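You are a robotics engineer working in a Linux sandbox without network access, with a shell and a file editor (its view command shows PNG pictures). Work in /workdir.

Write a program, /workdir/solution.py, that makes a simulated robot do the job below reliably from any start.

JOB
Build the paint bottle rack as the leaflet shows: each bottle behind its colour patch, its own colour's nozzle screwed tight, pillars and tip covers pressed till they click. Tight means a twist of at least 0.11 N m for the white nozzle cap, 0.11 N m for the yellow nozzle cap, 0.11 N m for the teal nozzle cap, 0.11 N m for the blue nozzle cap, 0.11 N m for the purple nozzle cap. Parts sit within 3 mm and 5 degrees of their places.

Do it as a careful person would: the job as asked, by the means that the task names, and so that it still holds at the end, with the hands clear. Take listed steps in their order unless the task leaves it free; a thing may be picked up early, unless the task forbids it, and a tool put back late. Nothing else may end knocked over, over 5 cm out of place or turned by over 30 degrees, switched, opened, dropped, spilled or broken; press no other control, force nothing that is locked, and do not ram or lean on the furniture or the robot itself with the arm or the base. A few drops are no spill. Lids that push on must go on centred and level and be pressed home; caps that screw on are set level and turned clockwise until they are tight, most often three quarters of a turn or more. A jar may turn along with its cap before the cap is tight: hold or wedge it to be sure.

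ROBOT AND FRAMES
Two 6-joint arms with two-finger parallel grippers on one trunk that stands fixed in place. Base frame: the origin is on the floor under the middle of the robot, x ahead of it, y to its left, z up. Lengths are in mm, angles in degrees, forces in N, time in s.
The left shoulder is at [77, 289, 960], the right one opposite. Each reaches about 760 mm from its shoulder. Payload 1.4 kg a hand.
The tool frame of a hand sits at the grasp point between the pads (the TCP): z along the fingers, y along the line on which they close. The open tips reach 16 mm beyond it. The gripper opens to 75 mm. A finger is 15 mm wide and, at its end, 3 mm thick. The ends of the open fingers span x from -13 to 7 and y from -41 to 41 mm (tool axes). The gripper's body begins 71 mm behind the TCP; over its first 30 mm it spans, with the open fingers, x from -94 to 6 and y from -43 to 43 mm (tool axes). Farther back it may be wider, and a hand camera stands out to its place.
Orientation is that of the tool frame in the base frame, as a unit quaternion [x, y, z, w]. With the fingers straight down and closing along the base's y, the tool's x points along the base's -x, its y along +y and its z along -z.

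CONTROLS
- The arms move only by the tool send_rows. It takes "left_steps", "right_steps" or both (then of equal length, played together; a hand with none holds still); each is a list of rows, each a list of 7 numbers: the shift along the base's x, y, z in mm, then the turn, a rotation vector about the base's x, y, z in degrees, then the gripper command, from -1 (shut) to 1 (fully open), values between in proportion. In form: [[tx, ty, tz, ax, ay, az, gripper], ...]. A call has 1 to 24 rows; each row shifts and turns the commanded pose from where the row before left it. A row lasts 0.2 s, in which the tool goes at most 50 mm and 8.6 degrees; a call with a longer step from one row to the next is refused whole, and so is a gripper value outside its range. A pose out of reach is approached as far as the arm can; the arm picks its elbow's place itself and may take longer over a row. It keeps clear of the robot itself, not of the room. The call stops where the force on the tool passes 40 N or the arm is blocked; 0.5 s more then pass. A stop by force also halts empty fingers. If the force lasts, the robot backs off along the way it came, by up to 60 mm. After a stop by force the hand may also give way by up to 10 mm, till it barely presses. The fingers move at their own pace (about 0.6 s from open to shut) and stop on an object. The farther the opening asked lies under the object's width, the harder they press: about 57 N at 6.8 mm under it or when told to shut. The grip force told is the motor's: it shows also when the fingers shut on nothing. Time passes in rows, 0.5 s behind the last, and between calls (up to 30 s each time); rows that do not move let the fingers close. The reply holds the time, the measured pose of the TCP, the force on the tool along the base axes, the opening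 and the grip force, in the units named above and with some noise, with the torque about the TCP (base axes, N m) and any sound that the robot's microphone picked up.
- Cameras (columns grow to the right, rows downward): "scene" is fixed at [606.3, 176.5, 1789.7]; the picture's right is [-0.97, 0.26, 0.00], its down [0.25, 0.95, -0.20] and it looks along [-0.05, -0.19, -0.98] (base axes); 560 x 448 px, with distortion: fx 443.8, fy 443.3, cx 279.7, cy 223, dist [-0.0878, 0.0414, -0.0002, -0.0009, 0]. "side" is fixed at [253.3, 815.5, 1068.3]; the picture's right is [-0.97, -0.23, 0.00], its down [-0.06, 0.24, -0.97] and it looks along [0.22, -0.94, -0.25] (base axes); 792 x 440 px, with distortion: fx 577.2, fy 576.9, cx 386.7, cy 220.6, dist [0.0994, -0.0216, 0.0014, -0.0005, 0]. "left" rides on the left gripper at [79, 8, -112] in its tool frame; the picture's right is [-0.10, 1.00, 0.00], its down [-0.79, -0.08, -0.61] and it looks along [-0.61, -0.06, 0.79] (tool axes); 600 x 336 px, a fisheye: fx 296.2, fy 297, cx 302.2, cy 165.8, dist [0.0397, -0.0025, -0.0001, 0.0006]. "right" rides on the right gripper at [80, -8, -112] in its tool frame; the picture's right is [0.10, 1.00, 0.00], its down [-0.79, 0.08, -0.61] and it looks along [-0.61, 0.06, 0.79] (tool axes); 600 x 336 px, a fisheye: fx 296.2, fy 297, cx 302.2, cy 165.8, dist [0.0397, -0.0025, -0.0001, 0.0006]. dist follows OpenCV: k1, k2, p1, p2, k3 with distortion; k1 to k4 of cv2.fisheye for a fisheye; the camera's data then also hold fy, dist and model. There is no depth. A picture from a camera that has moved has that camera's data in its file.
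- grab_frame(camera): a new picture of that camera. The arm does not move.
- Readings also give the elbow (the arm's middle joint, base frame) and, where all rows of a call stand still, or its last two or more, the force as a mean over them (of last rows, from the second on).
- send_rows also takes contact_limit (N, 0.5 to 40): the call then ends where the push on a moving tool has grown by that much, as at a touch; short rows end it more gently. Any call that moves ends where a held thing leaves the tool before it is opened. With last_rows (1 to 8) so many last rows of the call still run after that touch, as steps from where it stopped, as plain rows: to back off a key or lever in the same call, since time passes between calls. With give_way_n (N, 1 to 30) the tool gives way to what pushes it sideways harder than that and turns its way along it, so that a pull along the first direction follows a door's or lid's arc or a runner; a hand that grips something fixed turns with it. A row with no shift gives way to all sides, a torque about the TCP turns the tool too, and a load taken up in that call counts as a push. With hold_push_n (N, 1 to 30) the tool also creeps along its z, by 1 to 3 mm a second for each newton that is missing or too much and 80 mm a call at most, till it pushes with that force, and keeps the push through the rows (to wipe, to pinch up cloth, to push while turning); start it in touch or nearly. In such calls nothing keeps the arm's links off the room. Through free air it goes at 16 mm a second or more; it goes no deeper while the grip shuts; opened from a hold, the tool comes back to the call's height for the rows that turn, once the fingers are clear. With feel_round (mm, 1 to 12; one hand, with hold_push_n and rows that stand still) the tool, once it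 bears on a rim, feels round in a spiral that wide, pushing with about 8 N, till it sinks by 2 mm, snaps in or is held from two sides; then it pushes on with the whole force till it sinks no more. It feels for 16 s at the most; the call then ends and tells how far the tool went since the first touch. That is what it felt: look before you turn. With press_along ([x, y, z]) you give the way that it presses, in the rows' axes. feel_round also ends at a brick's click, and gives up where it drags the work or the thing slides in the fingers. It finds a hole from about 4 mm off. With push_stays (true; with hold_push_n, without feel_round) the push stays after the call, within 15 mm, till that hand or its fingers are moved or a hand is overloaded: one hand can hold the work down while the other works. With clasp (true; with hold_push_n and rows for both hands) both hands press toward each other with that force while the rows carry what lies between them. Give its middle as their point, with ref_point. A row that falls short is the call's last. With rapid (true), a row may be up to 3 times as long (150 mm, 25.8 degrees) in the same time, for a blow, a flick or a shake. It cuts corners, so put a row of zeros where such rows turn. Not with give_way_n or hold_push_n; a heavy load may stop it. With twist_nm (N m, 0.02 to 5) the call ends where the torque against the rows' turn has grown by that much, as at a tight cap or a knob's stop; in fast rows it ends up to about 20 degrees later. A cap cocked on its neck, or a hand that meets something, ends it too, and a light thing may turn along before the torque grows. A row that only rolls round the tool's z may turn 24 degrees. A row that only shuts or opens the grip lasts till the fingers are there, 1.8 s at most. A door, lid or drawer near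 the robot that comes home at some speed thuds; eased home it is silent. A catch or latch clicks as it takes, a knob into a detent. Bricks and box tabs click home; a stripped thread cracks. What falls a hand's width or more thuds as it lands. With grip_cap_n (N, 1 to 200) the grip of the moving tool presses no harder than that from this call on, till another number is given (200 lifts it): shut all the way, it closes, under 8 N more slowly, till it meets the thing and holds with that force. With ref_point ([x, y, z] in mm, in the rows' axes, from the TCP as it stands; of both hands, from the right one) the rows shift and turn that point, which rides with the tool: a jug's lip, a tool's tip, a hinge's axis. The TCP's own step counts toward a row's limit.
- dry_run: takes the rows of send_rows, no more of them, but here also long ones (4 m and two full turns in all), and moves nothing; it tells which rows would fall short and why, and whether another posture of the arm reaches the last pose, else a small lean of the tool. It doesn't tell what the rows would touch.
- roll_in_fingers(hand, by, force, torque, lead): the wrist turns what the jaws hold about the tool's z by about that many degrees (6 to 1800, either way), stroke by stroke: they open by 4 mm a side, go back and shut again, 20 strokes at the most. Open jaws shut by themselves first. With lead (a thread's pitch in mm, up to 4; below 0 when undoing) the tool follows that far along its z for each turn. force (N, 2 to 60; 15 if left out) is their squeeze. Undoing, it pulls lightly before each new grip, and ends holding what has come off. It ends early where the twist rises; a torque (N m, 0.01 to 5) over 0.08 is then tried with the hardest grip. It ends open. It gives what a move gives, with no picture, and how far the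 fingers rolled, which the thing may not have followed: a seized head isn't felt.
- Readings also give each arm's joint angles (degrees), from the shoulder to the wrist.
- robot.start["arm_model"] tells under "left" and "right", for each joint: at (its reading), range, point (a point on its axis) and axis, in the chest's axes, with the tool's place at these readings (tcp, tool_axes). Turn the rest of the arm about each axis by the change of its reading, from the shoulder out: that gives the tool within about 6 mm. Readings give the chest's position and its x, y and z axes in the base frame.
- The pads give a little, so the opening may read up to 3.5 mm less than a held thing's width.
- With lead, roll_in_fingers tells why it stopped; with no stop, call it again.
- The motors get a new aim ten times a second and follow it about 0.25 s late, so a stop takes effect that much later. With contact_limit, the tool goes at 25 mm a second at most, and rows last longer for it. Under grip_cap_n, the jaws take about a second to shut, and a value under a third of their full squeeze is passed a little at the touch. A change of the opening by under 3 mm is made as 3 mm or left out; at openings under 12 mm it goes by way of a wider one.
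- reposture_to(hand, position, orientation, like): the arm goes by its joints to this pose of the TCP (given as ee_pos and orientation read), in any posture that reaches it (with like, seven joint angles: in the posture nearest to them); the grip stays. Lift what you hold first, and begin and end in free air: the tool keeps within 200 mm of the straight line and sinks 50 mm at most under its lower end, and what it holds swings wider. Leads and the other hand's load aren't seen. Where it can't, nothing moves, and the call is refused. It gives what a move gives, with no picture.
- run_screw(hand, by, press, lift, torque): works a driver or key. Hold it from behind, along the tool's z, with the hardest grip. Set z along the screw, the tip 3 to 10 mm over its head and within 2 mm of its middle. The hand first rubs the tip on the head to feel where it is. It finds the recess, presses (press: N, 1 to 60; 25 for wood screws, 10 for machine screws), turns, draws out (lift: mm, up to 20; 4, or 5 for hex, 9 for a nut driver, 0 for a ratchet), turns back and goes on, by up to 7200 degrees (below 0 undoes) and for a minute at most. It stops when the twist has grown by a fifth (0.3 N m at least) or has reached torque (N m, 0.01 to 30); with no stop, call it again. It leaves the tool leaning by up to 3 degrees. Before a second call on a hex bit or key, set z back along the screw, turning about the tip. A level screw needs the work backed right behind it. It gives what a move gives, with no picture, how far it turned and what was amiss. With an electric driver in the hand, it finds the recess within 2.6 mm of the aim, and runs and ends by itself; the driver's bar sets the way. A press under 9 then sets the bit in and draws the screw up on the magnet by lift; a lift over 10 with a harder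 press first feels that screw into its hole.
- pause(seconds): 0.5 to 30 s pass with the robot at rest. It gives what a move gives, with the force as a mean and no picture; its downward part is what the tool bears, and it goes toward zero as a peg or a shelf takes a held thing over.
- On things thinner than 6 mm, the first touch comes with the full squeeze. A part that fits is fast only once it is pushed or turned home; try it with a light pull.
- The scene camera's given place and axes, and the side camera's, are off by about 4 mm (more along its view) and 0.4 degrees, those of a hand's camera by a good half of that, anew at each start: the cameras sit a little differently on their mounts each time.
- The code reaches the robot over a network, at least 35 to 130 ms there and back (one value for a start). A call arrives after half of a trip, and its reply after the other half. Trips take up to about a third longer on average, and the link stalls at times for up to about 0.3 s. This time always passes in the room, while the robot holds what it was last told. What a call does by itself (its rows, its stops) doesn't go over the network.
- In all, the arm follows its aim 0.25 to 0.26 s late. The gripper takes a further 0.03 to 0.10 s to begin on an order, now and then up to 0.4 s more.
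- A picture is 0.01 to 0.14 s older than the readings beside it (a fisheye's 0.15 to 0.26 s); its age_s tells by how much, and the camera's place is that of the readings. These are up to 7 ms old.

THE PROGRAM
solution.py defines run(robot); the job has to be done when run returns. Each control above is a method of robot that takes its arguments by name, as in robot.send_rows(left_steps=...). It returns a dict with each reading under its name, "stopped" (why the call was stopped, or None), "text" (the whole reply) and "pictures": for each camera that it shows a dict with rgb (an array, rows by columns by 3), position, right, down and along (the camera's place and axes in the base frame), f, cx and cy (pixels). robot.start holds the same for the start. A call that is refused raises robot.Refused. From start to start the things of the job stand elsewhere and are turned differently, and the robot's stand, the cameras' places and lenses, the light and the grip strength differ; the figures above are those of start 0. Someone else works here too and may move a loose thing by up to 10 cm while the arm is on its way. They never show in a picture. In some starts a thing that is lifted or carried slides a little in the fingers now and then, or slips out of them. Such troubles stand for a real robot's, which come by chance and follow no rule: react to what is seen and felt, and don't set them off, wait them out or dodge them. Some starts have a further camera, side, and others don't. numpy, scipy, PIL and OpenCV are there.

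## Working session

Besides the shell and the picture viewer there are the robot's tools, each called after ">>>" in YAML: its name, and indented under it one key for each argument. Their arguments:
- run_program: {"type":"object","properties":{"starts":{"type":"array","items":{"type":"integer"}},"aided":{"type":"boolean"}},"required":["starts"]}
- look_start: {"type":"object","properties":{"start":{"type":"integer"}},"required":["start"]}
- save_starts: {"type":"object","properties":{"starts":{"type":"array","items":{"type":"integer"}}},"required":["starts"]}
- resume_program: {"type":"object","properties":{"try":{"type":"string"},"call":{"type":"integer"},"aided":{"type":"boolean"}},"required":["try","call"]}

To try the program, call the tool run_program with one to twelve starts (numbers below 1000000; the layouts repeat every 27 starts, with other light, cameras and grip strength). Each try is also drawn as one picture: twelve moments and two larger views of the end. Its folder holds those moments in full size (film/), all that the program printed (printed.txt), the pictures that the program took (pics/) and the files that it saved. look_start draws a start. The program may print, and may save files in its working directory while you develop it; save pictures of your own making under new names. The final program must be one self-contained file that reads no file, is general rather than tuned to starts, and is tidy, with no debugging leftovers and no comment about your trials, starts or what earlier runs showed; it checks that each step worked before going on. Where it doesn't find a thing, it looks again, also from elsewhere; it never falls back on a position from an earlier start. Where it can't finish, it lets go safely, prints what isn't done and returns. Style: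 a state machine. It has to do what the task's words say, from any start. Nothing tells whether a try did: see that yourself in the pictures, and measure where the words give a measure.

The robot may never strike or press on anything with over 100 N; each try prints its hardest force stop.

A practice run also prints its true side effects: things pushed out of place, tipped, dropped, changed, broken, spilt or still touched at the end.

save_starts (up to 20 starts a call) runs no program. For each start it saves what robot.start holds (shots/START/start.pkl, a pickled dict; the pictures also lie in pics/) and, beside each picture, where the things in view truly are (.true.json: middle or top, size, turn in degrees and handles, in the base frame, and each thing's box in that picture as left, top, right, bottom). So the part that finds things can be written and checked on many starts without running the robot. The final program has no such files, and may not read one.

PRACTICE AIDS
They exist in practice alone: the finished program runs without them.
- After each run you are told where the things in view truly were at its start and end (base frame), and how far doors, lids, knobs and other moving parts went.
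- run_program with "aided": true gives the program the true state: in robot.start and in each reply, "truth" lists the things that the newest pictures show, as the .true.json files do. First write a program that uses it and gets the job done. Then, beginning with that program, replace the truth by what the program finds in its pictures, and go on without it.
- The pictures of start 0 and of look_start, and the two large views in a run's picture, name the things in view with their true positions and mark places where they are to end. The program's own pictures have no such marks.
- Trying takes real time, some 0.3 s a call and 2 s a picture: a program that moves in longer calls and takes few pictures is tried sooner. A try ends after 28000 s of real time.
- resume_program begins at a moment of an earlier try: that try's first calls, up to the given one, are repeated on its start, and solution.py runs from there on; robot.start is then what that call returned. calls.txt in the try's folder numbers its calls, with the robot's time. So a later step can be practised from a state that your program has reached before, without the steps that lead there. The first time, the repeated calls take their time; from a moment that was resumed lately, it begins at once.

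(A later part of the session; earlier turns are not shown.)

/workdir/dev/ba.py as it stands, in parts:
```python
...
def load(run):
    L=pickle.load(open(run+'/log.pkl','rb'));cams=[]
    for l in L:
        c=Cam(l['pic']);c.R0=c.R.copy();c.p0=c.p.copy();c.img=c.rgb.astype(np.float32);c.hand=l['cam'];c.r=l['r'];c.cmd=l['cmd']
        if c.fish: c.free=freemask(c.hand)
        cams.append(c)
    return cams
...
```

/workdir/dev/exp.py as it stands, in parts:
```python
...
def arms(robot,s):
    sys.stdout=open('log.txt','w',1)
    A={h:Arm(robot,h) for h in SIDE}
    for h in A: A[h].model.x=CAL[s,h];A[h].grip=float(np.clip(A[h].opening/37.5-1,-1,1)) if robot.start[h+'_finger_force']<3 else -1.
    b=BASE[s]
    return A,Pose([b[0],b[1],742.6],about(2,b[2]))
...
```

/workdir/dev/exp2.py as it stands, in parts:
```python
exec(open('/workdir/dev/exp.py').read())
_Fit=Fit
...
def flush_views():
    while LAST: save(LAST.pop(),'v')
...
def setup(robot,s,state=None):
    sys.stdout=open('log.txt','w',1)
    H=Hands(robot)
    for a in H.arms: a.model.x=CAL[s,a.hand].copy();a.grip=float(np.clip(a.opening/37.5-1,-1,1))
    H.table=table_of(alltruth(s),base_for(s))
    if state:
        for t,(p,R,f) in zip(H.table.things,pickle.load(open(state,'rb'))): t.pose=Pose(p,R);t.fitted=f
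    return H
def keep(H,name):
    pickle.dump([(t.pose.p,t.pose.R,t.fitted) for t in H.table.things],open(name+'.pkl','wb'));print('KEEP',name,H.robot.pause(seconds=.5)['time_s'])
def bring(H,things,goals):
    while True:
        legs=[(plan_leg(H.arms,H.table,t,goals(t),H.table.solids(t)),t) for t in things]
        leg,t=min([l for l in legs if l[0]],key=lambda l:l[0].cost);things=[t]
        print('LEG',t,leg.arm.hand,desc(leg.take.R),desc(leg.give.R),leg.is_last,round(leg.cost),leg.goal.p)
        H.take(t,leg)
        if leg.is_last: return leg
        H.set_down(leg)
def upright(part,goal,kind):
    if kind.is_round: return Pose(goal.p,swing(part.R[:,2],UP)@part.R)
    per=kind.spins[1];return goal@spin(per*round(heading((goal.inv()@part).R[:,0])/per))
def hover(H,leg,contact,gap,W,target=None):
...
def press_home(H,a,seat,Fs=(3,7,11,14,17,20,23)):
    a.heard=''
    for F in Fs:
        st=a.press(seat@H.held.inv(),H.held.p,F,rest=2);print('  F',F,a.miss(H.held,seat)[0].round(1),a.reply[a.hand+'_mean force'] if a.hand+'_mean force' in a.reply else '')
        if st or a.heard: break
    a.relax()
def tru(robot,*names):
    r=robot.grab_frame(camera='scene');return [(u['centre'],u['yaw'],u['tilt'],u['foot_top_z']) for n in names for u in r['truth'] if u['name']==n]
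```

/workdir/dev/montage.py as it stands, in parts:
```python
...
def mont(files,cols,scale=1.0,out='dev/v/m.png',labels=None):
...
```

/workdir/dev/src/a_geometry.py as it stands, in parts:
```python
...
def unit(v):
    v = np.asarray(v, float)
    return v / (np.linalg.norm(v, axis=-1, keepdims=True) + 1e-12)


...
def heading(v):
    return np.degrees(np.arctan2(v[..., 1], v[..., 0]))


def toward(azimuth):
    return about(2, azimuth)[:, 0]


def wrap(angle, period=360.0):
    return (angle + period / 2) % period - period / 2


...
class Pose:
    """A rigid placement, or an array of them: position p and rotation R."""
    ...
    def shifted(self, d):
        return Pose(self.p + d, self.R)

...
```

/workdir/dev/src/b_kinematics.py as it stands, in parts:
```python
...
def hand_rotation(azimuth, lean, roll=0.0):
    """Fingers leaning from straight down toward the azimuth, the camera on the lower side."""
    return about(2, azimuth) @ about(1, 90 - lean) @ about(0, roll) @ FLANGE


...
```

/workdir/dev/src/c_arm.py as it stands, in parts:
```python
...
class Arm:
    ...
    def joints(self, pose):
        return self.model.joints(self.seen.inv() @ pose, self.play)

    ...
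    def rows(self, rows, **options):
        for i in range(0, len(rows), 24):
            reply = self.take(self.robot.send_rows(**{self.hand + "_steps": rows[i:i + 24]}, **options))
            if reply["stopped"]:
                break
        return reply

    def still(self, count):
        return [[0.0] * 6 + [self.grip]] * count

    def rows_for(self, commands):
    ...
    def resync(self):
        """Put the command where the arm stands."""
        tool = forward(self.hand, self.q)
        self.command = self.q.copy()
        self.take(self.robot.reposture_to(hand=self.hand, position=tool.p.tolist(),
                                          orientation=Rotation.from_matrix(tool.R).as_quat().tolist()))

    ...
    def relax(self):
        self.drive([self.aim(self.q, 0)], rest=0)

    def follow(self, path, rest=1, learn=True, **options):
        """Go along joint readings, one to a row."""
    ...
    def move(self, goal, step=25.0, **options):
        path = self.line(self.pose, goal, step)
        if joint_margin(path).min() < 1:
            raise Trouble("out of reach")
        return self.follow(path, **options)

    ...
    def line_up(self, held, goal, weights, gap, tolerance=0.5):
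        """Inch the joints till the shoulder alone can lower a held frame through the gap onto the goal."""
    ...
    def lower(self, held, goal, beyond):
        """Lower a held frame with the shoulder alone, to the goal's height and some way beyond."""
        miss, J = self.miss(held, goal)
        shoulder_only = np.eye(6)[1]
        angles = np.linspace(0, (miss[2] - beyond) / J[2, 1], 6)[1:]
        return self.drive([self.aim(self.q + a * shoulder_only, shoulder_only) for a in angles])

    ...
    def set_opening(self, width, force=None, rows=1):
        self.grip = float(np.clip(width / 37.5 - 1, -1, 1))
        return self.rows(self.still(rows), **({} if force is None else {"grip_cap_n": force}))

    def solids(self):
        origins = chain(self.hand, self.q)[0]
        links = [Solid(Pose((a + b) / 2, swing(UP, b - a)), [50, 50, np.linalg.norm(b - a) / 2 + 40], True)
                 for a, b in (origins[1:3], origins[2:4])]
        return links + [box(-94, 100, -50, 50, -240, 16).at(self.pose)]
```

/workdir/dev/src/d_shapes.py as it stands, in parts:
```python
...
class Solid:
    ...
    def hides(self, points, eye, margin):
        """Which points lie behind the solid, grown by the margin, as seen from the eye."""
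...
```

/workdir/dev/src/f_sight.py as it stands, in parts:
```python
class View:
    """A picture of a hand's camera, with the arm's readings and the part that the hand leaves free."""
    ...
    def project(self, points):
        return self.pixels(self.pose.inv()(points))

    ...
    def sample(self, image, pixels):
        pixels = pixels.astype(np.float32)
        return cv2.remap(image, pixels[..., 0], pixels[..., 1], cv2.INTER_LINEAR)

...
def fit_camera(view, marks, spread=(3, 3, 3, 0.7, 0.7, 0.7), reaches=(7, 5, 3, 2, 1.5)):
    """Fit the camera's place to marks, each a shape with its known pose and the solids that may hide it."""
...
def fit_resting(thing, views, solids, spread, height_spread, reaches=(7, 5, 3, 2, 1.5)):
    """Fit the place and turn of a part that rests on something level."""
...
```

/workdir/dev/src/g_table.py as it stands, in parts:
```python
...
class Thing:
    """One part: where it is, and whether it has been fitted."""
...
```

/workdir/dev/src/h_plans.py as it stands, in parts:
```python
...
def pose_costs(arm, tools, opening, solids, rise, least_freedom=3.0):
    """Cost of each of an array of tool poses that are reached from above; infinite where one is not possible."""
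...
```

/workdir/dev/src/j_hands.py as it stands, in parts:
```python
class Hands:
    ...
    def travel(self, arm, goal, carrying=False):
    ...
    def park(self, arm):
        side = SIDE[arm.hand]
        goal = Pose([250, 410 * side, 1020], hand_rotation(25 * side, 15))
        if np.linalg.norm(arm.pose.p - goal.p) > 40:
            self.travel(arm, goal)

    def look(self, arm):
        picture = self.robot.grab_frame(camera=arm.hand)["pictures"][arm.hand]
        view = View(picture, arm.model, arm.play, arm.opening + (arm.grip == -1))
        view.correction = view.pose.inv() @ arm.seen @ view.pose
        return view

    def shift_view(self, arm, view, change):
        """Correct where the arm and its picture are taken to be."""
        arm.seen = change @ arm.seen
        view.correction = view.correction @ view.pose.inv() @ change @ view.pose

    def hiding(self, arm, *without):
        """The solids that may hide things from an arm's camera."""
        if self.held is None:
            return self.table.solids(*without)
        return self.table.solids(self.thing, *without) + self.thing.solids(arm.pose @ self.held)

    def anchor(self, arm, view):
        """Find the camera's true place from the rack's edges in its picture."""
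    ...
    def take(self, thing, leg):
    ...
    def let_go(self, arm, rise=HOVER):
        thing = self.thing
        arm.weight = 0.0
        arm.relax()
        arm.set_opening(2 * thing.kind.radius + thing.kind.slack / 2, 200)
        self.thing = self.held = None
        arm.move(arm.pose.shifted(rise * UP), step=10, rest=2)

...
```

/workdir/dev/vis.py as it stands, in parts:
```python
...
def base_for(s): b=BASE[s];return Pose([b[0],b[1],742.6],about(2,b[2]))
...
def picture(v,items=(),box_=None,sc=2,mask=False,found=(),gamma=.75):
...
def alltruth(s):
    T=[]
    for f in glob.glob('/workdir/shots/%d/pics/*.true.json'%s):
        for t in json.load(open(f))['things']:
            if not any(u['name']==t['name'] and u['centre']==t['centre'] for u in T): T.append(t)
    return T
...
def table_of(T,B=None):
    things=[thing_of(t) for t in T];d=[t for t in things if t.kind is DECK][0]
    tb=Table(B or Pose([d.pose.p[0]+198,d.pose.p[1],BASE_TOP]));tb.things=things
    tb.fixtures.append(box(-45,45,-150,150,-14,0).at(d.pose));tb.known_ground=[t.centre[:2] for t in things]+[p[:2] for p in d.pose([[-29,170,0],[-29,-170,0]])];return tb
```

>>> resume_program:
  try: "016_start0"
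  call: 283
  aided: true

```text
start 0: the program ran to its end; ended at 476 s after 100 calls; force stops 0; side effects: none; picture: runs/018_start0/film.png
truly, at the start (base frame, mm): rack deck middle [399.0, -4.0, 738.0], turned -87.0 degrees; white square bottle middle [388.0, 232.0, 774.0], turned -173.0 degrees; yellow square bottle middle [498.0, 247.0, 774.0], turned -83.0 degrees; teal square bottle middle [382.0, 304.0, 774.0], turned -69.0 degrees; blue square bottle middle [617.0, 241.0, 774.0], turned -90.0 degrees; purple square bottle middle [456.0, 319.0, 774.0], turned -175.0 degrees; rack pillar middle [499.0, 143.0, 747.0], turned -108.0 degrees; rack pillar middle [470.0, 59.0, 747.0], turned -108.0 degrees; rack pillar middle [483.0, -65.0, 729.0], turned 173.0 degrees; rack pillar middle [480.0, -162.0, 729.0], turned -154.0 degrees; white nozzle cap middle [371.0, -273.0, 735.0], turned -102.0 degrees; white tip cover middle [638.0, -320.0, 729.0], turned -123.0 degrees; yellow nozzle cap middle [777.0, -221.0, 735.0], turned -168.0 degrees; yellow tip cover middle [648.0, -258.0, 729.0], turned -108.0 degrees; teal nozzle cap middle [695.0, -210.0, 735.0], turned 81.0 degrees; teal tip cover middle [467.0, -232.0, 729.0], turned -112.0 degrees
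truly, at the end (base frame, mm): rack deck middle [588.0, 20.0, 788.0], turned -90.0 degrees; white square bottle middle [588.0, 139.0, 796.0], turned 180.0 degrees; yellow square bottle middle [588.0, 80.0, 796.0], turned -90.0 degrees; teal square bottle middle [382.0, 304.0, 774.0], turned -69.0 degrees; blue square bottle middle [587.0, -39.0, 797.0], turned -90.0 degrees; purple square bottle middle [456.0, 319.0, 774.0], turned -175.0 degrees; rack pillar middle [572.0, 181.0, 769.0], turned -103.0 degrees; rack pillar middle [608.0, 181.0, 769.0], turned -75.0 degrees; rack pillar middle [571.0, -141.0, 769.0], turned -78.0 degrees; rack pillar middle [607.0, -141.0, 769.0], turned -84.0 degrees; white nozzle cap middle [635.0, 198.0, 744.0], turned -32.0 degrees; white tip cover middle [638.0, -320.0, 729.0], turned -123.0 degrees; yellow nozzle cap middle [777.0, -221.0, 735.0], turned -168.0 degrees; yellow tip cover middle [648.0, -258.0, 729.0], turned -108.0 degrees; teal nozzle cap middle [695.0, -210.0, 735.0], turned 81.0 degrees; teal tip cover middle [467.0, -232.0, 729.0], turned -112.0 degrees
```

```bash
cd /workdir; cut -c1-150 runs/018_start0/log.txt | grep -v '^  File\|^    ~\|^    [a-z_]*[=.(]\|look' | sed 's/\.0//g'
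```

```text
LEG white cap right -102/-29 45/60 True 10 [588.7  141.38 837.6 ]
    anchor [0. 0. 0. 0. 0. 0.] n0 s00 d[3. 3. 3.]
    refit [ 1.6  0.6  0.5 -3.7] n62 s0.76 d[0.1 0.1 0.3]
    line_up True [ -8.7   3.2 -13.1   0.3   2.3   0.2] t392
    lower [ 0.3  0.2 -1.2 -0.4 -0.   0.2]
    set_opening (0, 200) -> 29.4 57.2
    see_held [ 0.3  0.2 -4.1  0.2 -1.  -0.3] n33 s0.59 d[0.5 0.1 0.6]
    see_held [ 0.9 -0.1 -0.7  0.  -1.6 -0.1] n32 s0.57 d[0.5 0.2 0.5]
    anchor [ 0.6  0.  -0.7 -0.3  0.2 -0.1] n6 s0.60 d[2.  2.6 2. ]
    refit [0.5 1.4 5.3 0.9] n36 s0.65 d[0.3 0.4 1.9]
    line_up True [-0.9 -1.  -9.  -1.5  1.5  0.1] t411
    see_held [-0.5  0.   0.4 -0.  -0.7  0. ] n32 s0.58 d[0.5 0.2 0.5]
    anchor [ 0.  -0.2 -0.3 -0.1  0.  -0. ] n3 s0.38 d[3.  2.8 2.1]
    refit [-0.7  1.3 -0.1 -0.6] n32 s0.59 d[0.4 0.4 2.3]
    line_up True [-0.6 -1.2 -9.8 -1.5  1.6  0.1] t419
TRUE [([590, 145, 881], -144, 2, [859, 903]), ([588, 140, 796], -180, 0, [742, 851])]
OFF [0, 0]
    line_up True [-0.6 -1.2 -9.8 -1.5  1.6  0.1] t419
TRUE [([590, 145, 880], -144, 2, [858, 902]), ([588, 140, 796], -180, 0, [742, 851])]
    lower [ 0.2 -0.3 -1.  -1.   1.   0.2]
TRUE [([590, 145, 873], -144, 2, [850, 895]), ([588, 140, 796], -180, 0, [742, 851])]
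    lower [-0.9 -1.5 -0.4 -1.2  1.3  0.2]
TRUE [([591, 146, 873], -144, 2, [851, 895]), ([588, 140, 797], -180, 1, [742, 852])]
OFF [3, 3]
    line_up True [-0.9 -1.1 -9.7 -0.8  1.2 -0. ] t429
TRUE [([594, 148, 881], -144, 2, [859, 903]), ([588, 140, 796], -180, 0, [742, 851])]
    lower [-0.2 -0.1 -0.5 -0.3  0.6  0. ]
TRUE [([594, 148, 872], -144, 3, [850, 895]), ([588, 140, 796], -180, 0, [742, 851])]
    lower [-1.3 -1.  -0.3 -0.6  0.9  0. ]
TRUE [([595, 149, 872], -144, 2, [850, 895]), ([588, 140, 797], -180, 1, [742, 851])]
OFF [-3, -3]
    line_up False [-0.3 -1.1 -5.4  0.5 -0.6 -0.1] t444
TRUE [([588, 143, 876], -144, 4, [854, 899]), ([588, 140, 796], -180, 0, [742, 851])]
    lower [-0.2 -1.  -1.6  0.6 -0.8 -0.1]
TRUE [([588, 143, 873], -144, 5, [851, 896]), ([588, 140, 797], -180, 0, [742, 851])]
    lower [-2.3 -3.2 -1.1  0.2 -0.3 -0.2]
TRUE [([590, 145, 873], -144, 4, [851, 896]), ([589, 141, 797], -179, 2, [742, 853])]
OFF [2, -2]
    line_up True [-0.5 -0.1 -4.3  0.3  0.4  0.7] t450
TRUE [([592, 144, 876], -145, 3, [854, 899]), ([588, 139, 796], 179, 0, [742, 851])]
    lower [-0.7 -0.7 -0.2  0.3  0.3  0.6]
TRUE [([593, 144, 872], -145, 4, [849, 895]), ([588, 139, 797], 179, 0, [742, 851])]
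    lower [-2.2 -1.7 -0.1  0.1  0.6  0.6]
TRUE [([594, 145, 872], -145, 3, [850, 895]), ([588, 139, 797], 179, 1, [742, 852])]
OFF [-1.5, 1.5]
    line_up True [-0.8 -0.7 -7.9 -0.3  0.2 -0.9] t462
TRUE [([590, 147, 878], -144, 4, [856, 901]), ([588, 139, 796], 180, 0, [742, 851])]
    lower [ 0.4  0.6 -0.3  0.  -0.3 -0.9]
TRUE [([588, 146, 873], -144, 4, [850, 895]), ([588, 139, 796], 180, 0, [742, 851])]
    lower [-1.  -0.   0.  -0.2  0.1 -0.8]
TRUE [([590, 147, 873], -144, 4, [850, 895]), ([588, 139, 797], 180, 1, [742, 852])]
OFF [0, 0]
    line_up True [-0.7 -0.7 -5.4 -0.2  0.1 -0.2] t468
TRUE [([591, 146, 877], -144, 4, [855, 900]), ([588, 139, 796], 180, 0, [742, 851])]
    lower [-0.3 -0.8 -0.9 -0.1 -0.1 -0.3]
TRUE [([591, 146, 872], -144, 4, [850, 895]), ([588, 139, 796], 180, 0, [742, 851])]
    lower [-1.8 -2.  -0.5 -0.4  0.3 -0.3]
TRUE [([592, 147, 873], -144, 3, [850, 895]), ([589, 140, 797], 180, 1, [742, 852])]
    set_opening (38.6, 200) -> 38.6 0
[ -0.76 1261 1096]
TRUE [([635, 198, 744], -32, 59, [718, 771]), ([588, 139, 796], 180, 0, [742, 851])]
KEEP cap 476.4
```

```bash
cd /workdir; cat > dev/c3.py <<'E'
# benchmark set: resting parts in anchored views
exec(open('dev/exp.py').read())
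V=pickle.load(open('dev/views.pkl','rb'))
def load_views(run,s):
    out=[]
    for f in sorted(glob.glob('runs/%s_start%d/v*.pkl'%(run,s))):
        d=pickle.load(open(f,'rb'));c=Pose(*d.pop('correction'));best=None
        v=View.__new__(View);v.__dict__.update(d);v.correction=c
        hand=v.__dict__.get('hand')
        out.append(v)
    return out
S=[]
for s in (0,3,4):
    tb=table_of(alltruth(s),base_for(s));vs=[v for ss,v in V if ss==s]
    for v in vs:
        f=fit_camera(v,[(tb.base_shape,tb.base,tb.solids()[5:])]+[(d.shape,d.pose,tb.solids(d)) for d in []]);v.correction=v.correction@v.pose.inv()@f.camera
    for t in tb.things:
        if t.kind is DECK: continue
        sol=tb.solids(t);c=t.centre
        near=sorted([v for v in vs if v.sample(v.room,v.project(c)[None,None])[0,0]>15 and not any(x.hides(c[None],v.pose.p,5)[0] for x in sol)],key=lambda v:np.linalg.norm(v.pose.p-c))[:12]
        if len(near)<4: continue
        f=fit_resting(t,near,sol,3,.05);t.pose=f.pose
        for v in near:
            d=np.linalg.norm(v.pose.p-c)
            if d<270: S.append((s,v,t.kind.name,t.colour,t.pose,sol,d))
pickle.dump(S,open('dev/bench.pkl','wb'))
import collections;print(collections.Counter((x[2],x[3]=='white') for x in S),np.percentile([x[-1] for x in S],[0,25,50]))
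E
python3 dev/c3.py; cat > dev/c4.py <<'E'
exec(open('dev/exp.py').read())
import collections
S=pickle.load(open('dev/bench.pkl','rb'));R=collections.defaultdict(list);t0=time.time();ims=[]
for s,v,kn,col,pose,sol,d in S:
    t=Thing(globals()[kn.upper()],col,pose);ray=unit(t.centre-v.pose.p);cam=v.pose.inv();k=(d/150)**2
    for e in (-2.5,2.5):
        st=pose.shifted(ray*e*k+[.7,-.7*np.sign(e),0]);P=lambda x:[cam@st.shifted(x)]
        f=Fit([(v,t.shape,sol)],P,[6*k]*3,(7,5,3,2,1.5));err=(st.p+f.x-pose.p)@ray/k;R[kn,col=='white'].append((err,f.support,np.linalg.norm(f.doubt)/k))
        if abs(err)>2 and len(ims)<40 and e>0:
            u=v.project(t.centre).astype(int);w=160 if kn=='bottle' else 80;im=picture(v,[(t.shape,P(f.x)[0])],(int(np.clip(u[0]-w/2,0,600-w)),int(np.clip(u[1]-w/2,0,336-w)),w,w),2 if w>80 else 4,found=f.found);cv2.putText(im,'%.1f'%err,(5,20),0,.7,(255,0,255),2);ims.append(im)
for k,r in sorted(R.items()):
    r=np.array(r);print(k,len(r),'bias %.2f mad %.2f >2mm %.2f support %.2f doubt %.2f'%(np.median(r[:,0]),1.48*np.median(abs(r[:,0]-np.median(r[:,0]))),(abs(r[:,0])>2).mean(),np.median(r[:,1]),np.median(r[:,2])))
print(time.time()-t0)
if ims: mont(ims[:15],5)
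E
python3 dev/c4.py
```

```text
Counter({('pillar', False): 41, ('bottle', True): 5, ('bottle', False): 3, ('cover', False): 1}) [147.79 241.69 249.65]
('bottle', False) 6 bias -0.08 mad 0.11 >2mm 0.00 support 0.74 doubt 0.24
('bottle', True) 10 bias -0.10 mad 0.72 >2mm 0.20 support 0.88 doubt 0.28
('cover', False) 2 bias -1.22 mad 0.08 >2mm 0.00 support 0.81 doubt 0.91
('pillar', False) 82 bias 0.14 mad 0.58 >2mm 0.06 support 0.91 doubt 0.38
2.2221415042877197
```

View /workdir/dev/v/m.png

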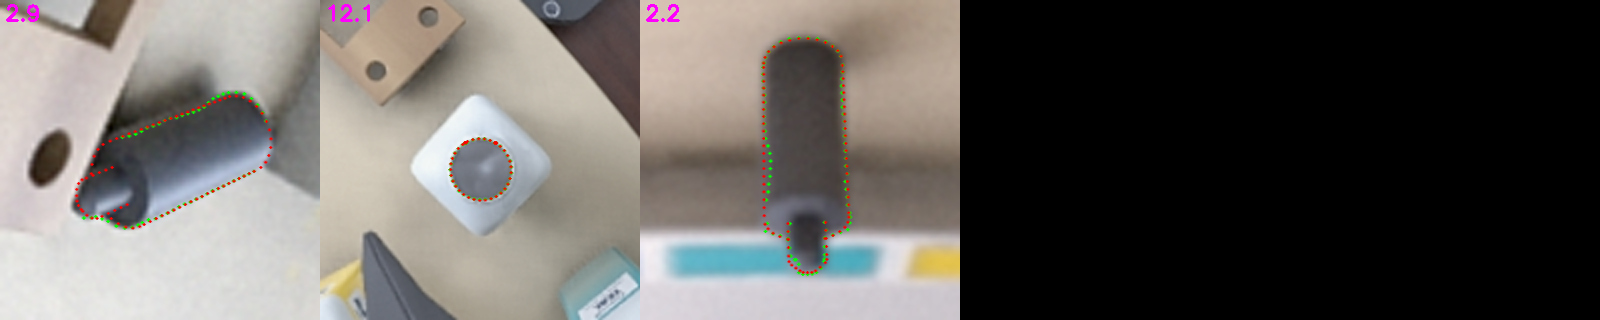

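```bash
cd /workdir; cat > solution.py <<'E'
exec(open('/workdir/dev/exp2.py').read())
def run(robot):
  H=setup(robot,0,'/workdir/runs/016_start0/deck.pkl');tb=H.table;B=tb.base
  for a in H.arms: a.resync()
  for c in ('white','yellow','blue'): t=tb.of(BOTTLE,c)[0];t.pose=B@Pose([0,SLOTS[c],0]);t.fitted=True
  try:
    bottle=tb.of(BOTTLE,'white')[0]
    leg=bring(H,tb.of(CAP,'white'),lambda t:[bottle.pose@Pose([0,0,95])]);a=leg.arm;t=H.thing
    TR=lambda:tru(robot,'white nozzle cap','white square bottle')
    def tr():
        c,b=TR();print('  TRUE d',np.array(c[0][:2])-b[0][:2],'z',c[0][2]-21.3,'yaw',c[1],'tilt',c[2],'b',b[0],b[1],b[2])
    g=hover(H,leg,14,7,[.25,.25,0],bottle);c,b=TR()
    p=a.pose@H.held;H.held=a.pose.inv()@Pose(g.p*[1,1,0]+[c[0][0]-b[0][0],c[0][1]-b[0][1],c[0][2]-21.3]-(p.R[:,2]*21.3)*[1,1,0],p.R);print('held',H.held.p)
    for k,off in enumerate(([2.2,2.2],[-2.2,-2.2],[1.4,-1.4],[-1.4,-1.4],[0,0])):
        print('OFF',off);gg=g.shifted([*off,0]);a.line_up(H.held,gg,[.25,.25,0],7);tr()
        a.lower(H.held,gg,7);tr();a.lower(H.held,gg,18);tr()
        if k<4: a.move(g.shifted(9*UP)@H.held.inv(),step=5,rest=2)
    H.look(a)
    t.pose=upright(a.pose@H.held,a.pose@H.held,CAP);t.fitted=True;H.let_go(a,25);v=H.look(a);print(fit_resting(t,[v],H.hiding(a,t),2,4).pose.p-B.p);tr()
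    keep(H,'cap')
  except Exception:
    import traceback;traceback.print_exc(file=sys.stdout)
  flush_views()
E
```

```text
(no output)
```

>>> resume_program:
  try: "016_start0"
  call: 283
  aided: true

```text
start 0: the program ran to its end; ended at 490 s after 108 calls; force stops 0; side effects: none; picture: runs/019_start0/film.png
truly, at the start (base frame, mm): rack deck middle [399.0, -4.0, 738.0], turned -87.0 degrees; white square bottle middle [388.0, 232.0, 774.0], turned -173.0 degrees; yellow square bottle middle [498.0, 247.0, 774.0], turned -83.0 degrees; teal square bottle middle [382.0, 304.0, 774.0], turned -69.0 degrees; blue square bottle middle [617.0, 241.0, 774.0], turned -90.0 degrees; purple square bottle middle [456.0, 319.0, 774.0], turned -175.0 degrees; rack pillar middle [499.0, 143.0, 747.0], turned -108.0 degrees; rack pillar middle [470.0, 59.0, 747.0], turned -108.0 degrees; rack pillar middle [483.0, -65.0, 729.0], turned 173.0 degrees; rack pillar middle [480.0, -162.0, 729.0], turned -154.0 degrees; white nozzle cap middle [371.0, -273.0, 735.0], turned -102.0 degrees; white tip cover middle [638.0, -320.0, 729.0], turned -123.0 degrees; yellow nozzle cap middle [777.0, -221.0, 735.0], turned -168.0 degrees; yellow tip cover middle [648.0, -258.0, 729.0], turned -108.0 degrees; teal nozzle cap middle [695.0, -210.0, 735.0], turned 81.0 degrees; teal tip cover middle [467.0, -232.0, 729.0], turned -112.0 degrees
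truly, at the end (base frame, mm): rack deck middle [588.0, 19.0, 788.0], turned -90.0 degrees; white square bottle middle [587.0, 138.0, 796.0], turned 180.0 degrees; yellow square bottle middle [587.0, 79.0, 796.0], turned -90.0 degrees; teal square bottle middle [382.0, 304.0, 774.0], turned -69.0 degrees; blue square bottle middle [587.0, -40.0, 796.0], turned -90.0 degrees; purple square bottle middle [456.0, 319.0, 774.0], turned -175.0 degrees; rack pillar middle [572.0, 181.0, 769.0], turned -103.0 degrees; rack pillar middle [608.0, 181.0, 769.0], turned -75.0 degrees; rack pillar middle [571.0, -141.0, 769.0], turned -78.0 degrees; rack pillar middle [607.0, -141.0, 769.0], turned -84.0 degrees; white nozzle cap middle [587.0, 138.0, 863.0], turned -150.0 degrees; white tip cover middle [638.0, -320.0, 729.0], turned -123.0 degrees; yellow nozzle cap middle [777.0, -221.0, 735.0], turned -168.0 degrees; yellow tip cover middle [648.0, -258.0, 729.0], turned -108.0 degrees; teal nozzle cap middle [695.0, -210.0, 735.0], turned 81.0 degrees; teal tip cover middle [467.0, -232.0, 729.0], turned -112.0 degrees
```

```bash
cd /workdir; cut -c1-150 runs/019_start0/log.txt | grep -v '^  File\|^    ~\|^    [a-z_]*[=.(]\|look' | sed 's/\.0 / /g' | sed -n '/held \[.*\]$/,$p'; tail -n 1 runs/019_start0/calls.txt
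```

```text
    see_held [ 0.6  0.6 -4.5 -0.2 -1.6  0.3] n29 s0.53 d[0.5 0.1 0.6]
    see_held [-0.1 -0.2 -0.1  0.1 -0.8 -0.2] n30 s0.56 d[0.5 0.2 0.5]
    anchor [ 0.2 -0.4 -0.7 -0.2  0.1 -0.1] n6 s0.67 d[2.  2.7 2. ]
    refit [1.3 2.7 0.9 0.6] n37 s0.67 d[0.4 0.4 1.8]
    line_up True [-0.4 -1.3 -9.1 -1.3  1.5 -0.2] t413
    see_held [-0.8 -0.1  0.8  0.1 -1.1 -0.2] n31 s0.57 d[0.5 0.1 0.5]
    anchor [ 1.2 -1.2 -1.  -0.2  0.  -0.3] n8 s0.73 d[2.  2.6 2. ]
    refit [-2.  -0.1  2.9  0.8] n38 s0.70 d[0.4 0.4 2.1]
    line_up True [-0.5 -1.  -8.8 -1.3  1.2 -0.6] t420
held [ 8.63  2.06 14.  ]
OFF [2.2, 2.2]
    line_up True [-0.6 -1.4 -8.5 -1.   1.3 -0.2] t422
  TRUE d [1. 3.] z 858.7 yaw -149 tilt 3 b [588.0, 140.0, 796.0] -180 0
    lower [ 1.4 -1.   1.9 -0.5  0.5 -0.3]
  TRUE d [1. 2.] z 849.7 yaw -149 tilt 3 b [588.0, 140.0, 797.0] -180 1
    lower [ 0.9 -0.1  8.9 -0.1  0.4 -0.1]
  TRUE d [1. 1.] z 842.7 yaw -149 tilt 2 b [588.0, 140.0, 797.0] 180 2
OFF [-2.2, -2.2]
    line_up False [-3.4 -1.3  0.4  0.4 -0.2  0.1] t438
  TRUE d [0. 1.] z 847.7 yaw -149 tilt 1 b [588.0, 138.0, 802.0] 180 1
    lower [-3.5 -1.   3.9  0.5 -0.3  0.2]
  TRUE d [0. 1.] z 847.7 yaw -149 tilt 1 b [588.0, 138.0, 802.0] 180 1
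    lower [-3.4 -1.   9.3  0.7 -0.5  0.2]
  TRUE d [1. 1.] z 842.7 yaw -149 tilt 1 b [588.0, 138.0, 797.0] 180 1
OFF [1.4, -1.4]
    line_up False [ 0.2 -0.1  0.4  0.3 -0.1  0.6] t453
  TRUE d [0. 0.] z 849.7 yaw -150 tilt 1 b [588.0, 138.0, 804.0] 180 1
    lower [ 0.4 -0.1  4.1  0.4 -0.2  0.6]
  TRUE d [0. 0.] z 846.7 yaw -150 tilt 1 b [588.0, 138.0, 801.0] 180 1
    lower [ 0.5 -0.4  8.7  0.4 -0.3  0.5]
  TRUE d [0. 0.] z 842.7 yaw -150 tilt 1 b [588.0, 138.0, 797.0] 180 1
OFF [-1.4, -1.4]
    line_up False [-1.6 -0.6  2.   0.4 -0.3  0.4] t468
  TRUE d [0. 0.] z 848.7 yaw -150 tilt 1 b [588.0, 138.0, 803.0] 180 1
    lower [-1.7 -0.2  4.5  0.6 -0.4  0.5]
  TRUE d [0. 0.] z 847.7 yaw -150 tilt 1 b [588.0, 138.0, 802.0] 180 1
    lower [-2.  -0.   9.3  0.7 -0.5  0.5]
  TRUE d [0. 0.] z 842.7 yaw -150 tilt 1 b [588.0, 138.0, 797.0] 180 1
OFF [0, 0]
    line_up True [-0.9 -0.8 -9.2 -0.2  0.1  0.1] t482
  TRUE d [0. 2.] z 861.7 yaw -149 tilt 0 b [588.0, 138.0, 796.0] -180 0
    lower [ 0.9  0.6  2.7  0.5 -0.7  0.1]
  TRUE d [0. 0.] z 847.7 yaw -149 tilt 1 b [587.0, 138.0, 797.0] 180 0
    lower [-0.   1.   9.   0.7 -0.7  0.3]
  TRUE d [1. 0.] z 842.7 yaw -150 tilt 0 b [587.0, 138.0, 797.0] 180 0
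    set_opening (38.6, 200) -> 39.3 0.0
[ -5.97 117.21 102.26]
  TRUE d [0. 0.] z 841.7 yaw -150 tilt 0 b [587.0, 138.0, 796.0] 180 0
KEEP cap 490.0
391 490.0 s pause
```

```bash
cd /workdir; cat > solution.py <<'E'
exec(open('/workdir/dev/exp2.py').read())
def run(robot):
  H=setup(robot,0,'/workdir/runs/019_start0/cap.pkl');tb=H.table;B=tb.base
  for a in H.arms: a.resync()
  try:
    t=tb.of(CAP,'white')[0];t.pose=Pose([588.5,140,842]);a=H.arms[0];H.park(H.arms[1])
    def tr():
        c,b=tru(robot,'white nozzle cap','white square bottle');return 'TRUE %s z%.1f yaw %d tilt %d b %s %d %d'%(np.array(c[0][:2])-b[0][:2],c[0][2]-21.3,c[1],c[2],np.array(b[0]).astype(int),b[1],b[2])
    def tool(az,lean=52,dz=0): R=hand_rotation(az,lean);return Pose(t.pose([0,0,9+dz])+3.5*toward(az)-R@TIP,R)
    AZ=np.linspace(20,-50,11);P=Pose([tool(z).p for z in AZ],[tool(z).R for z in AZ]);print(pose_costs(a,P,42,tb.solids(t),20))
    a.grip=44/37.5-1;H.travel(a,tool(20,dz=30));v=H.look(a);H.anchor(a,v);f=fit_resting(t,[v],H.hiding(a,t),2,2);print(f.x,f.support)
    H.shift_view(a,v,Pose(-f.x[[0,1,3]]*.5))
    a.move(tool(20),step=6,rest=2);print(tool(20).to(a.pose),tr())
    def mom(): 
        r=a.reply;return 'F %s M %s lag %s'%(np.array(r['left_wrist_force']),np.array(r['left_moment']),(a.q-a.command).round(1))
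    for k,(F,tw) in enumerate([(None,0),(10,0),(10,0),(10,0),(10,0),(10,0),(10,0),(10,0),(10,0),(10,0)]):
        if F: a.set_opening(0,F)
        st=a.follow([a.joints(tool(z,dz=-1.5)) for z in AZ[1:]],rest=2)
        print(k,st,tool(AZ[-1]).to(a.pose).round(1),mom(),tr())
        a.relax();a.set_opening(42,200)
        a.follow([a.joints(tool(z)) for z in AZ[::-1][1:]],rest=1)
    keep(H,'turned')
  except Exception:
    import traceback;traceback.print_exc(file=sys.stdout)
  flush_views()
E
```

```text
(no output)
```

>>> resume_program:
  try: "019_start0"
  call: 391
  aided: true

```text
start 0: the program ran to its end; ended at 600 s after 68 calls; force stops 0; side effects: none; picture: runs/020_start0/film.png
truly, at the start (base frame, mm): rack deck middle [399.0, -4.0, 738.0], turned -87.0 degrees; white square bottle middle [388.0, 232.0, 774.0], turned -173.0 degrees; yellow square bottle middle [498.0, 247.0, 774.0], turned -83.0 degrees; teal square bottle middle [382.0, 304.0, 774.0], turned -69.0 degrees; blue square bottle middle [617.0, 241.0, 774.0], turned -90.0 degrees; purple square bottle middle [456.0, 319.0, 774.0], turned -175.0 degrees; rack pillar middle [499.0, 143.0, 747.0], turned -108.0 degrees; rack pillar middle [470.0, 59.0, 747.0], turned -108.0 degrees; rack pillar middle [483.0, -65.0, 729.0], turned 173.0 degrees; rack pillar middle [480.0, -162.0, 729.0], turned -154.0 degrees; white nozzle cap middle [371.0, -273.0, 735.0], turned -102.0 degrees; white tip cover middle [638.0, -320.0, 729.0], turned -123.0 degrees; yellow nozzle cap middle [777.0, -221.0, 735.0], turned -168.0 degrees; yellow tip cover middle [648.0, -258.0, 729.0], turned -108.0 degrees; teal nozzle cap middle [695.0, -210.0, 735.0], turned 81.0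 degrees; teal tip cover middle [467.0, -232.0, 729.0], turned -112.0 degrees
truly, at the end (base frame, mm): rack deck middle [589.0, 19.0, 788.0], turned -90.0 degrees; white square bottle middle [590.0, 138.0, 796.0], turned 180.0 degrees; yellow square bottle middle [589.0, 79.0, 796.0], turned -90.0 degrees; teal square bottle middle [382.0, 304.0, 774.0], turned -69.0 degrees; blue square bottle middle [588.0, -40.0, 796.0], turned -90.0 degrees; purple square bottle middle [456.0, 319.0, 774.0], turned -175.0 degrees; rack pillar middle [572.0, 181.0, 769.0], turned -103.0 degrees; rack pillar middle [608.0, 181.0, 769.0], turned -75.0 degrees; rack pillar middle [571.0, -141.0, 769.0], turned -78.0 degrees; rack pillar middle [607.0, -141.0, 769.0], turned -84.0 degrees; white nozzle cap middle [590.0, 138.0, 859.0], turned 32.0 degrees; white tip cover middle [638.0, -320.0, 729.0], turned -123.0 degrees; yellow nozzle cap middle [777.0, -221.0, 735.0], turned -168.0 degrees; yellow tip cover middle [648.0, -258.0, 729.0], turned -108.0 degrees; teal nozzle cap middle [695.0, -210.0, 735.0], turned 81.0 degrees; teal tip cover middle [467.0, -232.0, 729.0], turned -112.0 degrees
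```

```bash
cd /workdir; cut -c1-230 runs/020_start0/log.txt | grep -v '^  File\|^    ~\|^    [a-z_]*[=.(]\|look\|(42,' | sed 's/  */ /g'; tail -n 1 runs/020_start0/calls.txt
```

```text
[1.43 1.21 1.01 0.84 0.72 0.65 0.62 0.65 0.74 0.87 1.04]
 anchor [ 1.5 -0.9 -0.6 0. -0.2 -0.2] n26 s0.81 d[1.1 2. 1.3]
[ 5.09 4.08 0. -1.97] 0.4305555555555556
[-1.89 -1.64 3.59 -0.08 0.12 -0.21] TRUE [0. 0.] z841.7 yaw -150 tilt 0 b [588 139 796] 180 0
0 None [-0.3 -1. -0.4 0. -0.1 0.4] F [-7.6 1.6 0.6] M [-0.02 -0.06 0.1 ] lag [ 0.4 -1.5 1.1 -1. 1. 1. ] TRUE [0. 0.] z841.7 yaw -150 tilt 0 b [588 139 796] 180 0
 set_opening (0, 10) -> 30.0 7.3
1 None [ 0. -4.4 0.3 -0.4 -0.3 -0.3] F [-7.3 0.4 1. ] M [-0.05 -0.02 0.16] lag [ 0.4 -1.4 1.1 -1.5 0.5 1. ] TRUE [-1. 1.] z841.7 yaw 142 tilt 1 b [589 141 797] 176 1
 set_opening (0, 10) -> 30.4 12.0
2 None [-0.2 -3.4 -0.7 -0.2 -0.4 -0. ] F [-6.9 0.5 0.3] M [-0.04 -0.09 0.08] lag [ 0.5 -1.5 1.5 -2. 0.7 1.1] TRUE [-1. 1.] z841.7 yaw 74 tilt 0 b [590 140 797] 175 0
 set_opening (0, 10) -> 30.4 11.9
3 None [-0.2 -2.8 -0.9 -0.1 -0.1 -0.1] F [-7.6 0.7 1.1] M [-0.04 -0.05 0.11] lag [ 0.5 -1.4 1.2 -1.4 0.7 1. ] TRUE [0. 0.] z840.7 yaw 5 tilt 0 b [590 141 797] 175 0
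 set_opening (0, 10) -> 29.7 13.0
4 None [ 0.2 -2.5 -1.3 -0.1 -0.1 -0. ] F [-8.1 0.2 0.6] M [-0.02 -0.08 0.12] lag [ 0.5 -1.4 1.1 -1.5 0.7 1.1] TRUE [0. 0.] z839.7 yaw -64 tilt 0 b [590 141 797] 175 0
 set_opening (0, 10) -> 30.4 9.2
5 None [-0.5 -3.2 -0.1 -0.5 -0.2 -0.2] F [-8.2 0.9 0.5] M [-0.03 -0.02 0.13] lag [ 0.4 -1.6 1.3 -1.9 0.3 1.2] TRUE [-1. 0.] z839.7 yaw -134 tilt 0 b [590 140 797] 175 0
 set_opening (0, 10) -> 30.4 11.7
6 None [ 0.4 -3. -0.2 0.1 0. -0.1] F [-7.6 -0.9 0.2] M [-0.03 -0.05 0.14] lag [ 0.6 -1.4 0.7 -1.1 0.7 1.1] TRUE [0. 0.] z838.7 yaw 157 tilt 0 b [590 141 797] 175 0
 set_opening (0, 10) -> 29.7 13.4
7 None [-0.2 -1.6 -0.9 -0.1 -0. -0.1] F [-7.7 0.3 1. ] M [ 0.01 -0.08 0.1 ] lag [ 0.4 -1.4 1.1 -1.4 0.5 1. ] TRUE [0. 1.] z838.7 yaw 87 tilt 1 b [590 141 797] 175 1
 set_opening (0, 10) -> 30.0 11.9
8 None [ 1.9 -4.2 -0.2 -0.2 -0.3 -0. ] F [-7. -0.8 0.9] M [ 0. -0.08 0.21] lag [ 0.7 -1.2 0.6 -1.6 0.7 1.4] TRUE [0. 0.] z837.7 yaw 34 tilt 1 b [590 141 797] 175 1
 set_opening (0, 10) -> 29.7 11.1
 take ['stopped in row 13 (left hand): the held thing left the tool; the commanded pose is now the measured one']
STOP stopped in row 13 (left hand): the held thing left the tool; the commanded pose is now the measured one
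9 stopped in row 13 (left hand): the held thing left the tool; the commanded pose is now the measured one [ 4.6 -6.3 9.2 -0.8 -1.8 -1.1] F [-1.3 1.3 -0.2] M [0. 0.01 0. ] lag [ 0.1 0. -0. -0. 0. 0. ] TRUE [-3. 8.] z83
KEEP turned 600.4
459 600.4 s pause
```

```bash
cd /workdir; ls runs/020_start0 runs/020_start0/film | tr '\n' ' '; grep -n grab runs/020_start0/calls.txt | tail -n 5; cat > solution.py <<'E'
exec(open('/workdir/dev/exp2.py').read())
def run(robot):
  H=setup(robot,0,'/workdir/runs/019_start0/cap.pkl');tb=H.table;B=tb.base
  a=H.arms[0];robot.send_rows(left_steps=[[0,0,0,0,0,0,42/37.5-1]]*3);a.grip=42/37.5-1;a.take(robot.pause(seconds=.5));a.resync()
  try:
    t=tb.of(CAP,'white')[0];t.pose=Pose([588.5,140,838.5]);a.seen=Pose([-2.5,-2,1])
    def tr():
        c,b,d=tru(robot,'white nozzle cap','white square bottle','rack deck');return 'TRUE %s rel %d b %s %d %d deck %s %d'%(np.array(c[0][:2])-b[0][:2],wrap(c[1]-b[1]),np.array(b[0]).astype(int),b[1],b[2],d[0][:2],d[1])
    def tool(az,lean=52,dz=0): R=hand_rotation(az,lean);return Pose(t.pose([0,0,9+dz])+5.5*toward(az)-R@TIP,R)
    def mom(): 
        r=a.reply;return 'az %.1f F %s M %s'%(heading(a.pose.R[:,2]),np.array(r['left_wrist_force']),np.array(r['left_moment']))
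    a.follow([a.joints(tool(z)) for z in np.linspace(-50,30,11)[1:]],rest=1);print(tr())
    a.set_opening(0,200)
    st=a.follow([a.joints(tool(z)) for z in np.linspace(30,-12,8)[1:]],rest=1);print(mom(),tr())
    for z in np.arange(-16,-65,-4):
        st=a.follow([a.joints(tool(z+2)),a.joints(tool(z))],rest=1);print(z,mom(),tr())
        if st or a.heard: break
  except Exception:
    import traceback;traceback.print_exc(file=sys.stdout)
  flush_views()
E
```

```text
runs/020_start0: calls.txt film film.png log.txt pics printed.txt solution.py turned.pkl v01.pkl v01_v.png  runs/020_start0/film: 00_380s.png 01_424s.png 02_447s.png 03_497s.png 04_504s.png 05_516s.png 06_526s.png 07_545s.png 08_554s.png 09_573s.png 10_583s.png 11_600s.png 430:430 554.1 s grab_frame
436:436 563.9 s grab_frame
442:442 573.2 s grab_frame
448:448 583.0 s grab_frame
455:455 594.6 s grab_frame
```

>>> resume_program:
  try: "020_start0"
  call: 444
  aided: true

```text
start 0: the program ran to its end; ended at 600 s after 34 calls; force stops 0; side effects: br white cap is still touched; picture: runs/021_start0/film.png
truly, at the start (base frame, mm): rack deck middle [399.0, -4.0, 738.0], turned -87.0 degrees; white square bottle middle [388.0, 232.0, 774.0], turned -173.0 degrees; yellow square bottle middle [498.0, 247.0, 774.0], turned -83.0 degrees; teal square bottle middle [382.0, 304.0, 774.0], turned -69.0 degrees; blue square bottle middle [617.0, 241.0, 774.0], turned -90.0 degrees; purple square bottle middle [456.0, 319.0, 774.0], turned -175.0 degrees; rack pillar middle [499.0, 143.0, 747.0], turned -108.0 degrees; rack pillar middle [470.0, 59.0, 747.0], turned -108.0 degrees; rack pillar middle [483.0, -65.0, 729.0], turned 173.0 degrees; rack pillar middle [480.0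, -162.0, 729.0], turned -154.0 degrees; white nozzle cap middle [371.0, -273.0, 735.0], turned -102.0 degrees; white tip cover middle [638.0, -320.0, 729.0], turned -123.0 degrees; yellow nozzle cap middle [777.0, -221.0, 735.0], turned -168.0 degrees; yellow tip cover middle [648.0, -258.0, 729.0], turned -108.0 degrees; teal nozzle cap middle [695.0, -210.0, 735.0], turned 81.0 degrees; teal tip cover middle [467.0, -232.0, 729.0], turned -112.0 degrees
truly, at the end (base frame, mm): rack deck middle [588.0, 21.0, 788.0], turned -90.0 degrees; white square bottle middle [588.0, 141.0, 798.0], turned 177.0 degrees; yellow square bottle middle [589.0, 80.0, 796.0], turned -90.0 degrees; teal square bottle middle [382.0, 304.0, 774.0], turned -69.0 degrees; blue square bottle middle [588.0, -40.0, 796.0], turned -90.0 degrees; purple square bottle middle [456.0, 319.0, 774.0], turned -175.0 degrees; rack pillar middle [572.0, 181.0, 769.0], turned -103.0 degrees; rack pillar middle [608.0, 181.0, 769.0], turned -75.0 degrees; rack pillar middle [571.0, -141.0, 769.0], turned -78.0 degrees; rack pillar middle [607.0, -141.0, 769.0], turned -84.0 degrees; white nozzle cap middle [587.0, 146.0, 860.0], turned 28.0 degrees; white tip cover middle [638.0, -320.0, 729.0], turned -123.0 degrees; yellow nozzle cap middle [777.0, -221.0, 735.0], turned -168.0 degrees; yellow tip cover middle [648.0, -258.0, 729.0], turned -108.0 degrees; teal nozzle cap middle [695.0, -210.0, 735.0], turned 81.0 degrees; teal tip cover middle [467.0, -232.0, 729.0], turned -112.0 degrees
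```

```bash
cd /workdir; cut -c1-230 runs/021_start0/log.txt | grep -v '^  File\|^    ~\|^    [a-z_]*[=.(]\|look\|(42,' | sed 's/  */ /g'; tail -n 1 runs/021_start0/calls.txt
```

```text
TRUE [1. 0.] rel -87 b [589 141 797] 179 1 deck [589.0, 20.0] -90
 set_opening (0, 200) -> 29.0 57.2
az -11.7 F [ 6.1 -2.7 0.8] M [-0.1 0.2 0.11] TRUE [ 0. -1.] rel -125 b [589 139 797] 175 1 deck [589.0, 20.0] -90
-16 az -16.3 F [ 4.1 -1.9 1.4] M [-0.12 0.14 0.17] TRUE [ 0. -1.] rel -129 b [589 140 797] 175 1 deck [589.0, 20.0] -90
-20 az -20.3 F [ 2.9 -2. 0.9] M [-0.18 -0.05 0.19] TRUE [ 0. -1.] rel -133 b [589 140 797] 175 1 deck [589.0, 20.0] -90
-24 az -24.1 F [-6.3 0.5 1. ] M [-0.19 -0.05 0.24] TRUE [ 0. -1.] rel -137 b [589 140 797] 175 1 deck [589.0, 20.0] -90
-28 az -28.4 F [-7. 0. 1.] M [-0.18 -0.06 0.24] TRUE [ 0. -1.] rel -141 b [589 140 797] 175 1 deck [589.0, 21.0] -90
-32 az -32.4 F [-7.6 1.3 1.9] M [-0.17 -0.01 0.27] TRUE [0. 0.] rel -145 b [589 140 797] 175 1 deck [589.0, 21.0] -90
-36 az -36.2 F [-6.8 0. 0.5] M [-0.19 -0.04 0.4 ] TRUE [0. 0.] rel -149 b [589 140 797] 175 1 deck [589.0, 21.0] -90
-40 az -40.1 F [-6.9 -1.1 0.7] M [-0.15 -0.08 0.33] TRUE [ 0. -1.] rel -149 b [589 141 797] 175 0 deck [589.0, 21.0] -90
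-44 az -43.7 F [-6.3 -1.6 0.6] M [-0.08 -0.1 0.52] TRUE [0. 0.] rel -149 b [589 141 797] 175 1 deck [589.0, 21.0] -90
-48 az -46.8 F [-5.5 -1.5 1.4] M [-0.14 0. 0.71] TRUE [0. 0.] rel -149 b [589 141 797] 175 1 deck [589.0, 21.0] -90
-52 az -51.8 F [-2.9 -1.1 1.4] M [0.11 0.14 0.02] TRUE [1. 5.] rel -149 b [588 142 798] 180 5 deck [588.0, 21.0] -90
-56 az -56.1 F [-6. -1.8 1.1] M [-0.07 -0.1 0.23] TRUE [-1. 5.] rel -149 b [588 141 798] 177 4 deck [588.0, 21.0] -90
-60 az -60.5 F [-7. -2.2 1.4] M [-0.11 -0.05 0.28] TRUE [0. 5.] rel -148 b [588 141 798] 176 4 deck [588.0, 21.0] -90
-64 az -64.5 F [-7.4 -2.9 1.8] M [0.02 0.02 0.22] TRUE [0. 5.] rel -149 b [588 141 798] 177 4 deck [588.0, 21.0] -90
478 600.2 s grab_frame
```

```bash
cd /workdir; cat > solution.py <<'E'
exec(open('/workdir/dev/exp2.py').read())
def run(robot):
  H=setup(robot,0,'/workdir/runs/019_start0/cap.pkl');tb=H.table;B=tb.base
  a=H.arms[0];robot.send_rows(left_steps=[[0,0,0,0,0,0,42/37.5-1]]*3);a.grip=42/37.5-1;a.take(robot.pause(seconds=.5));a.resync();H.arms[1].resync()
  try:
    t=tb.of(CAP,'white')[0];t.pose=Pose([588.5,140,838.5]);a.seen=Pose([-2.5,-2,1])
    def tr():
        c,b,d=tru(robot,'white nozzle cap','white square bottle','rack deck');return 'TRUE %s rel %d b %s %d %d deck %s %d'%(np.array(c[0][:2])-b[0][:2],wrap(c[1]-b[1]),np.array(b[0]).astype(int),b[1],b[2],d[0][:2],d[1])
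    def tool(az,lean=52,dz=0): R=hand_rotation(az,lean);return Pose(t.pose([0,0,9+dz])+5.5*toward(az)-R@TIP,R)
    def mom(): 
        r=a.reply;return 'az %.1f F %s M %s t%.1f'%(heading(a.pose.R[:,2]),np.array(r['left_wrist_force']),np.array(r['left_moment']),r['time_s'])
    for n in (15,30,30):
        a.follow([a.joints(tool(z)) for z in np.linspace(heading(a.pose.R[:,2]),35,13)[1:]],rest=1)
        a.set_opening(0,24)
        st=a.rows(a.rows_for([a.aim(q,np.sign(q-p)) for Q in [[a.joints(tool(z)) for z in np.linspace(35,-65,n+1)]] for p,q in zip(Q,Q[1:])][:23])+a.still(1),twist_nm=.2)['stopped'];print(mom(),tr())
        a.set_opening(42,200)
        if st: a.resync()
    a.move(a.pose.shifted(50*UP));t.pose=Pose([589,140.5,837.5])
    leg=bring(H,tb.of(COVER,'white'),lambda c:[t.pose@Pose([0,0,25])]);a=leg.arm;cap=t;t=H.thing
    TR=lambda:tru(robot,'white tip cover','white nozzle cap')
    def tr():
        c,b=TR();print('  TRUE d',np.array(c[0][:2])-b[0][:2],'z',c[0][2]-9.6,'tilt',c[2],'b',b[0],b[1],b[2])
    g=hover(H,leg,17.5,7,[.15,.15,0],cap);tr();c,b=TR()
    p=a.pose@H.held;print('held',H.held.p);H.held=a.pose.inv()@Pose(g.p*[1,1,0]+[c[0][0]-b[0][0],c[0][1]-b[0][1],c[0][2]-9.6]-(p.R[:,2]*9.6)*[1,1,0],p.R);print('held',H.held.p)
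    for k,off in enumerate(([2.5,2.5],[-2,-2],[0,0])):
        print('OFF',off);gg=g.shifted([*off,0]);a.line_up(H.held,gg,[.15,.15,0],7);tr()
        a.lower(H.held,gg,9);tr()
        if k<2: a.move(g.shifted(9*UP)@H.held.inv(),step=5,rest=2)
    a.move(g.shifted(-15*UP)@H.held.inv(),step=4);tr()
    for F in (2,4,6,8,10,12,14,16,18,20,22):
        press_home(H,a,g.shifted(-17*UP),(F,));tr()
        if a.heard: break
    H.look(a);t.pose=leg.goal;t.fitted=True;H.let_go(a,25);H.look(a);tr()
  except Exception:
    import traceback;traceback.print_exc(file=sys.stdout)
  flush_views()
E
```

```text
(no output)
```

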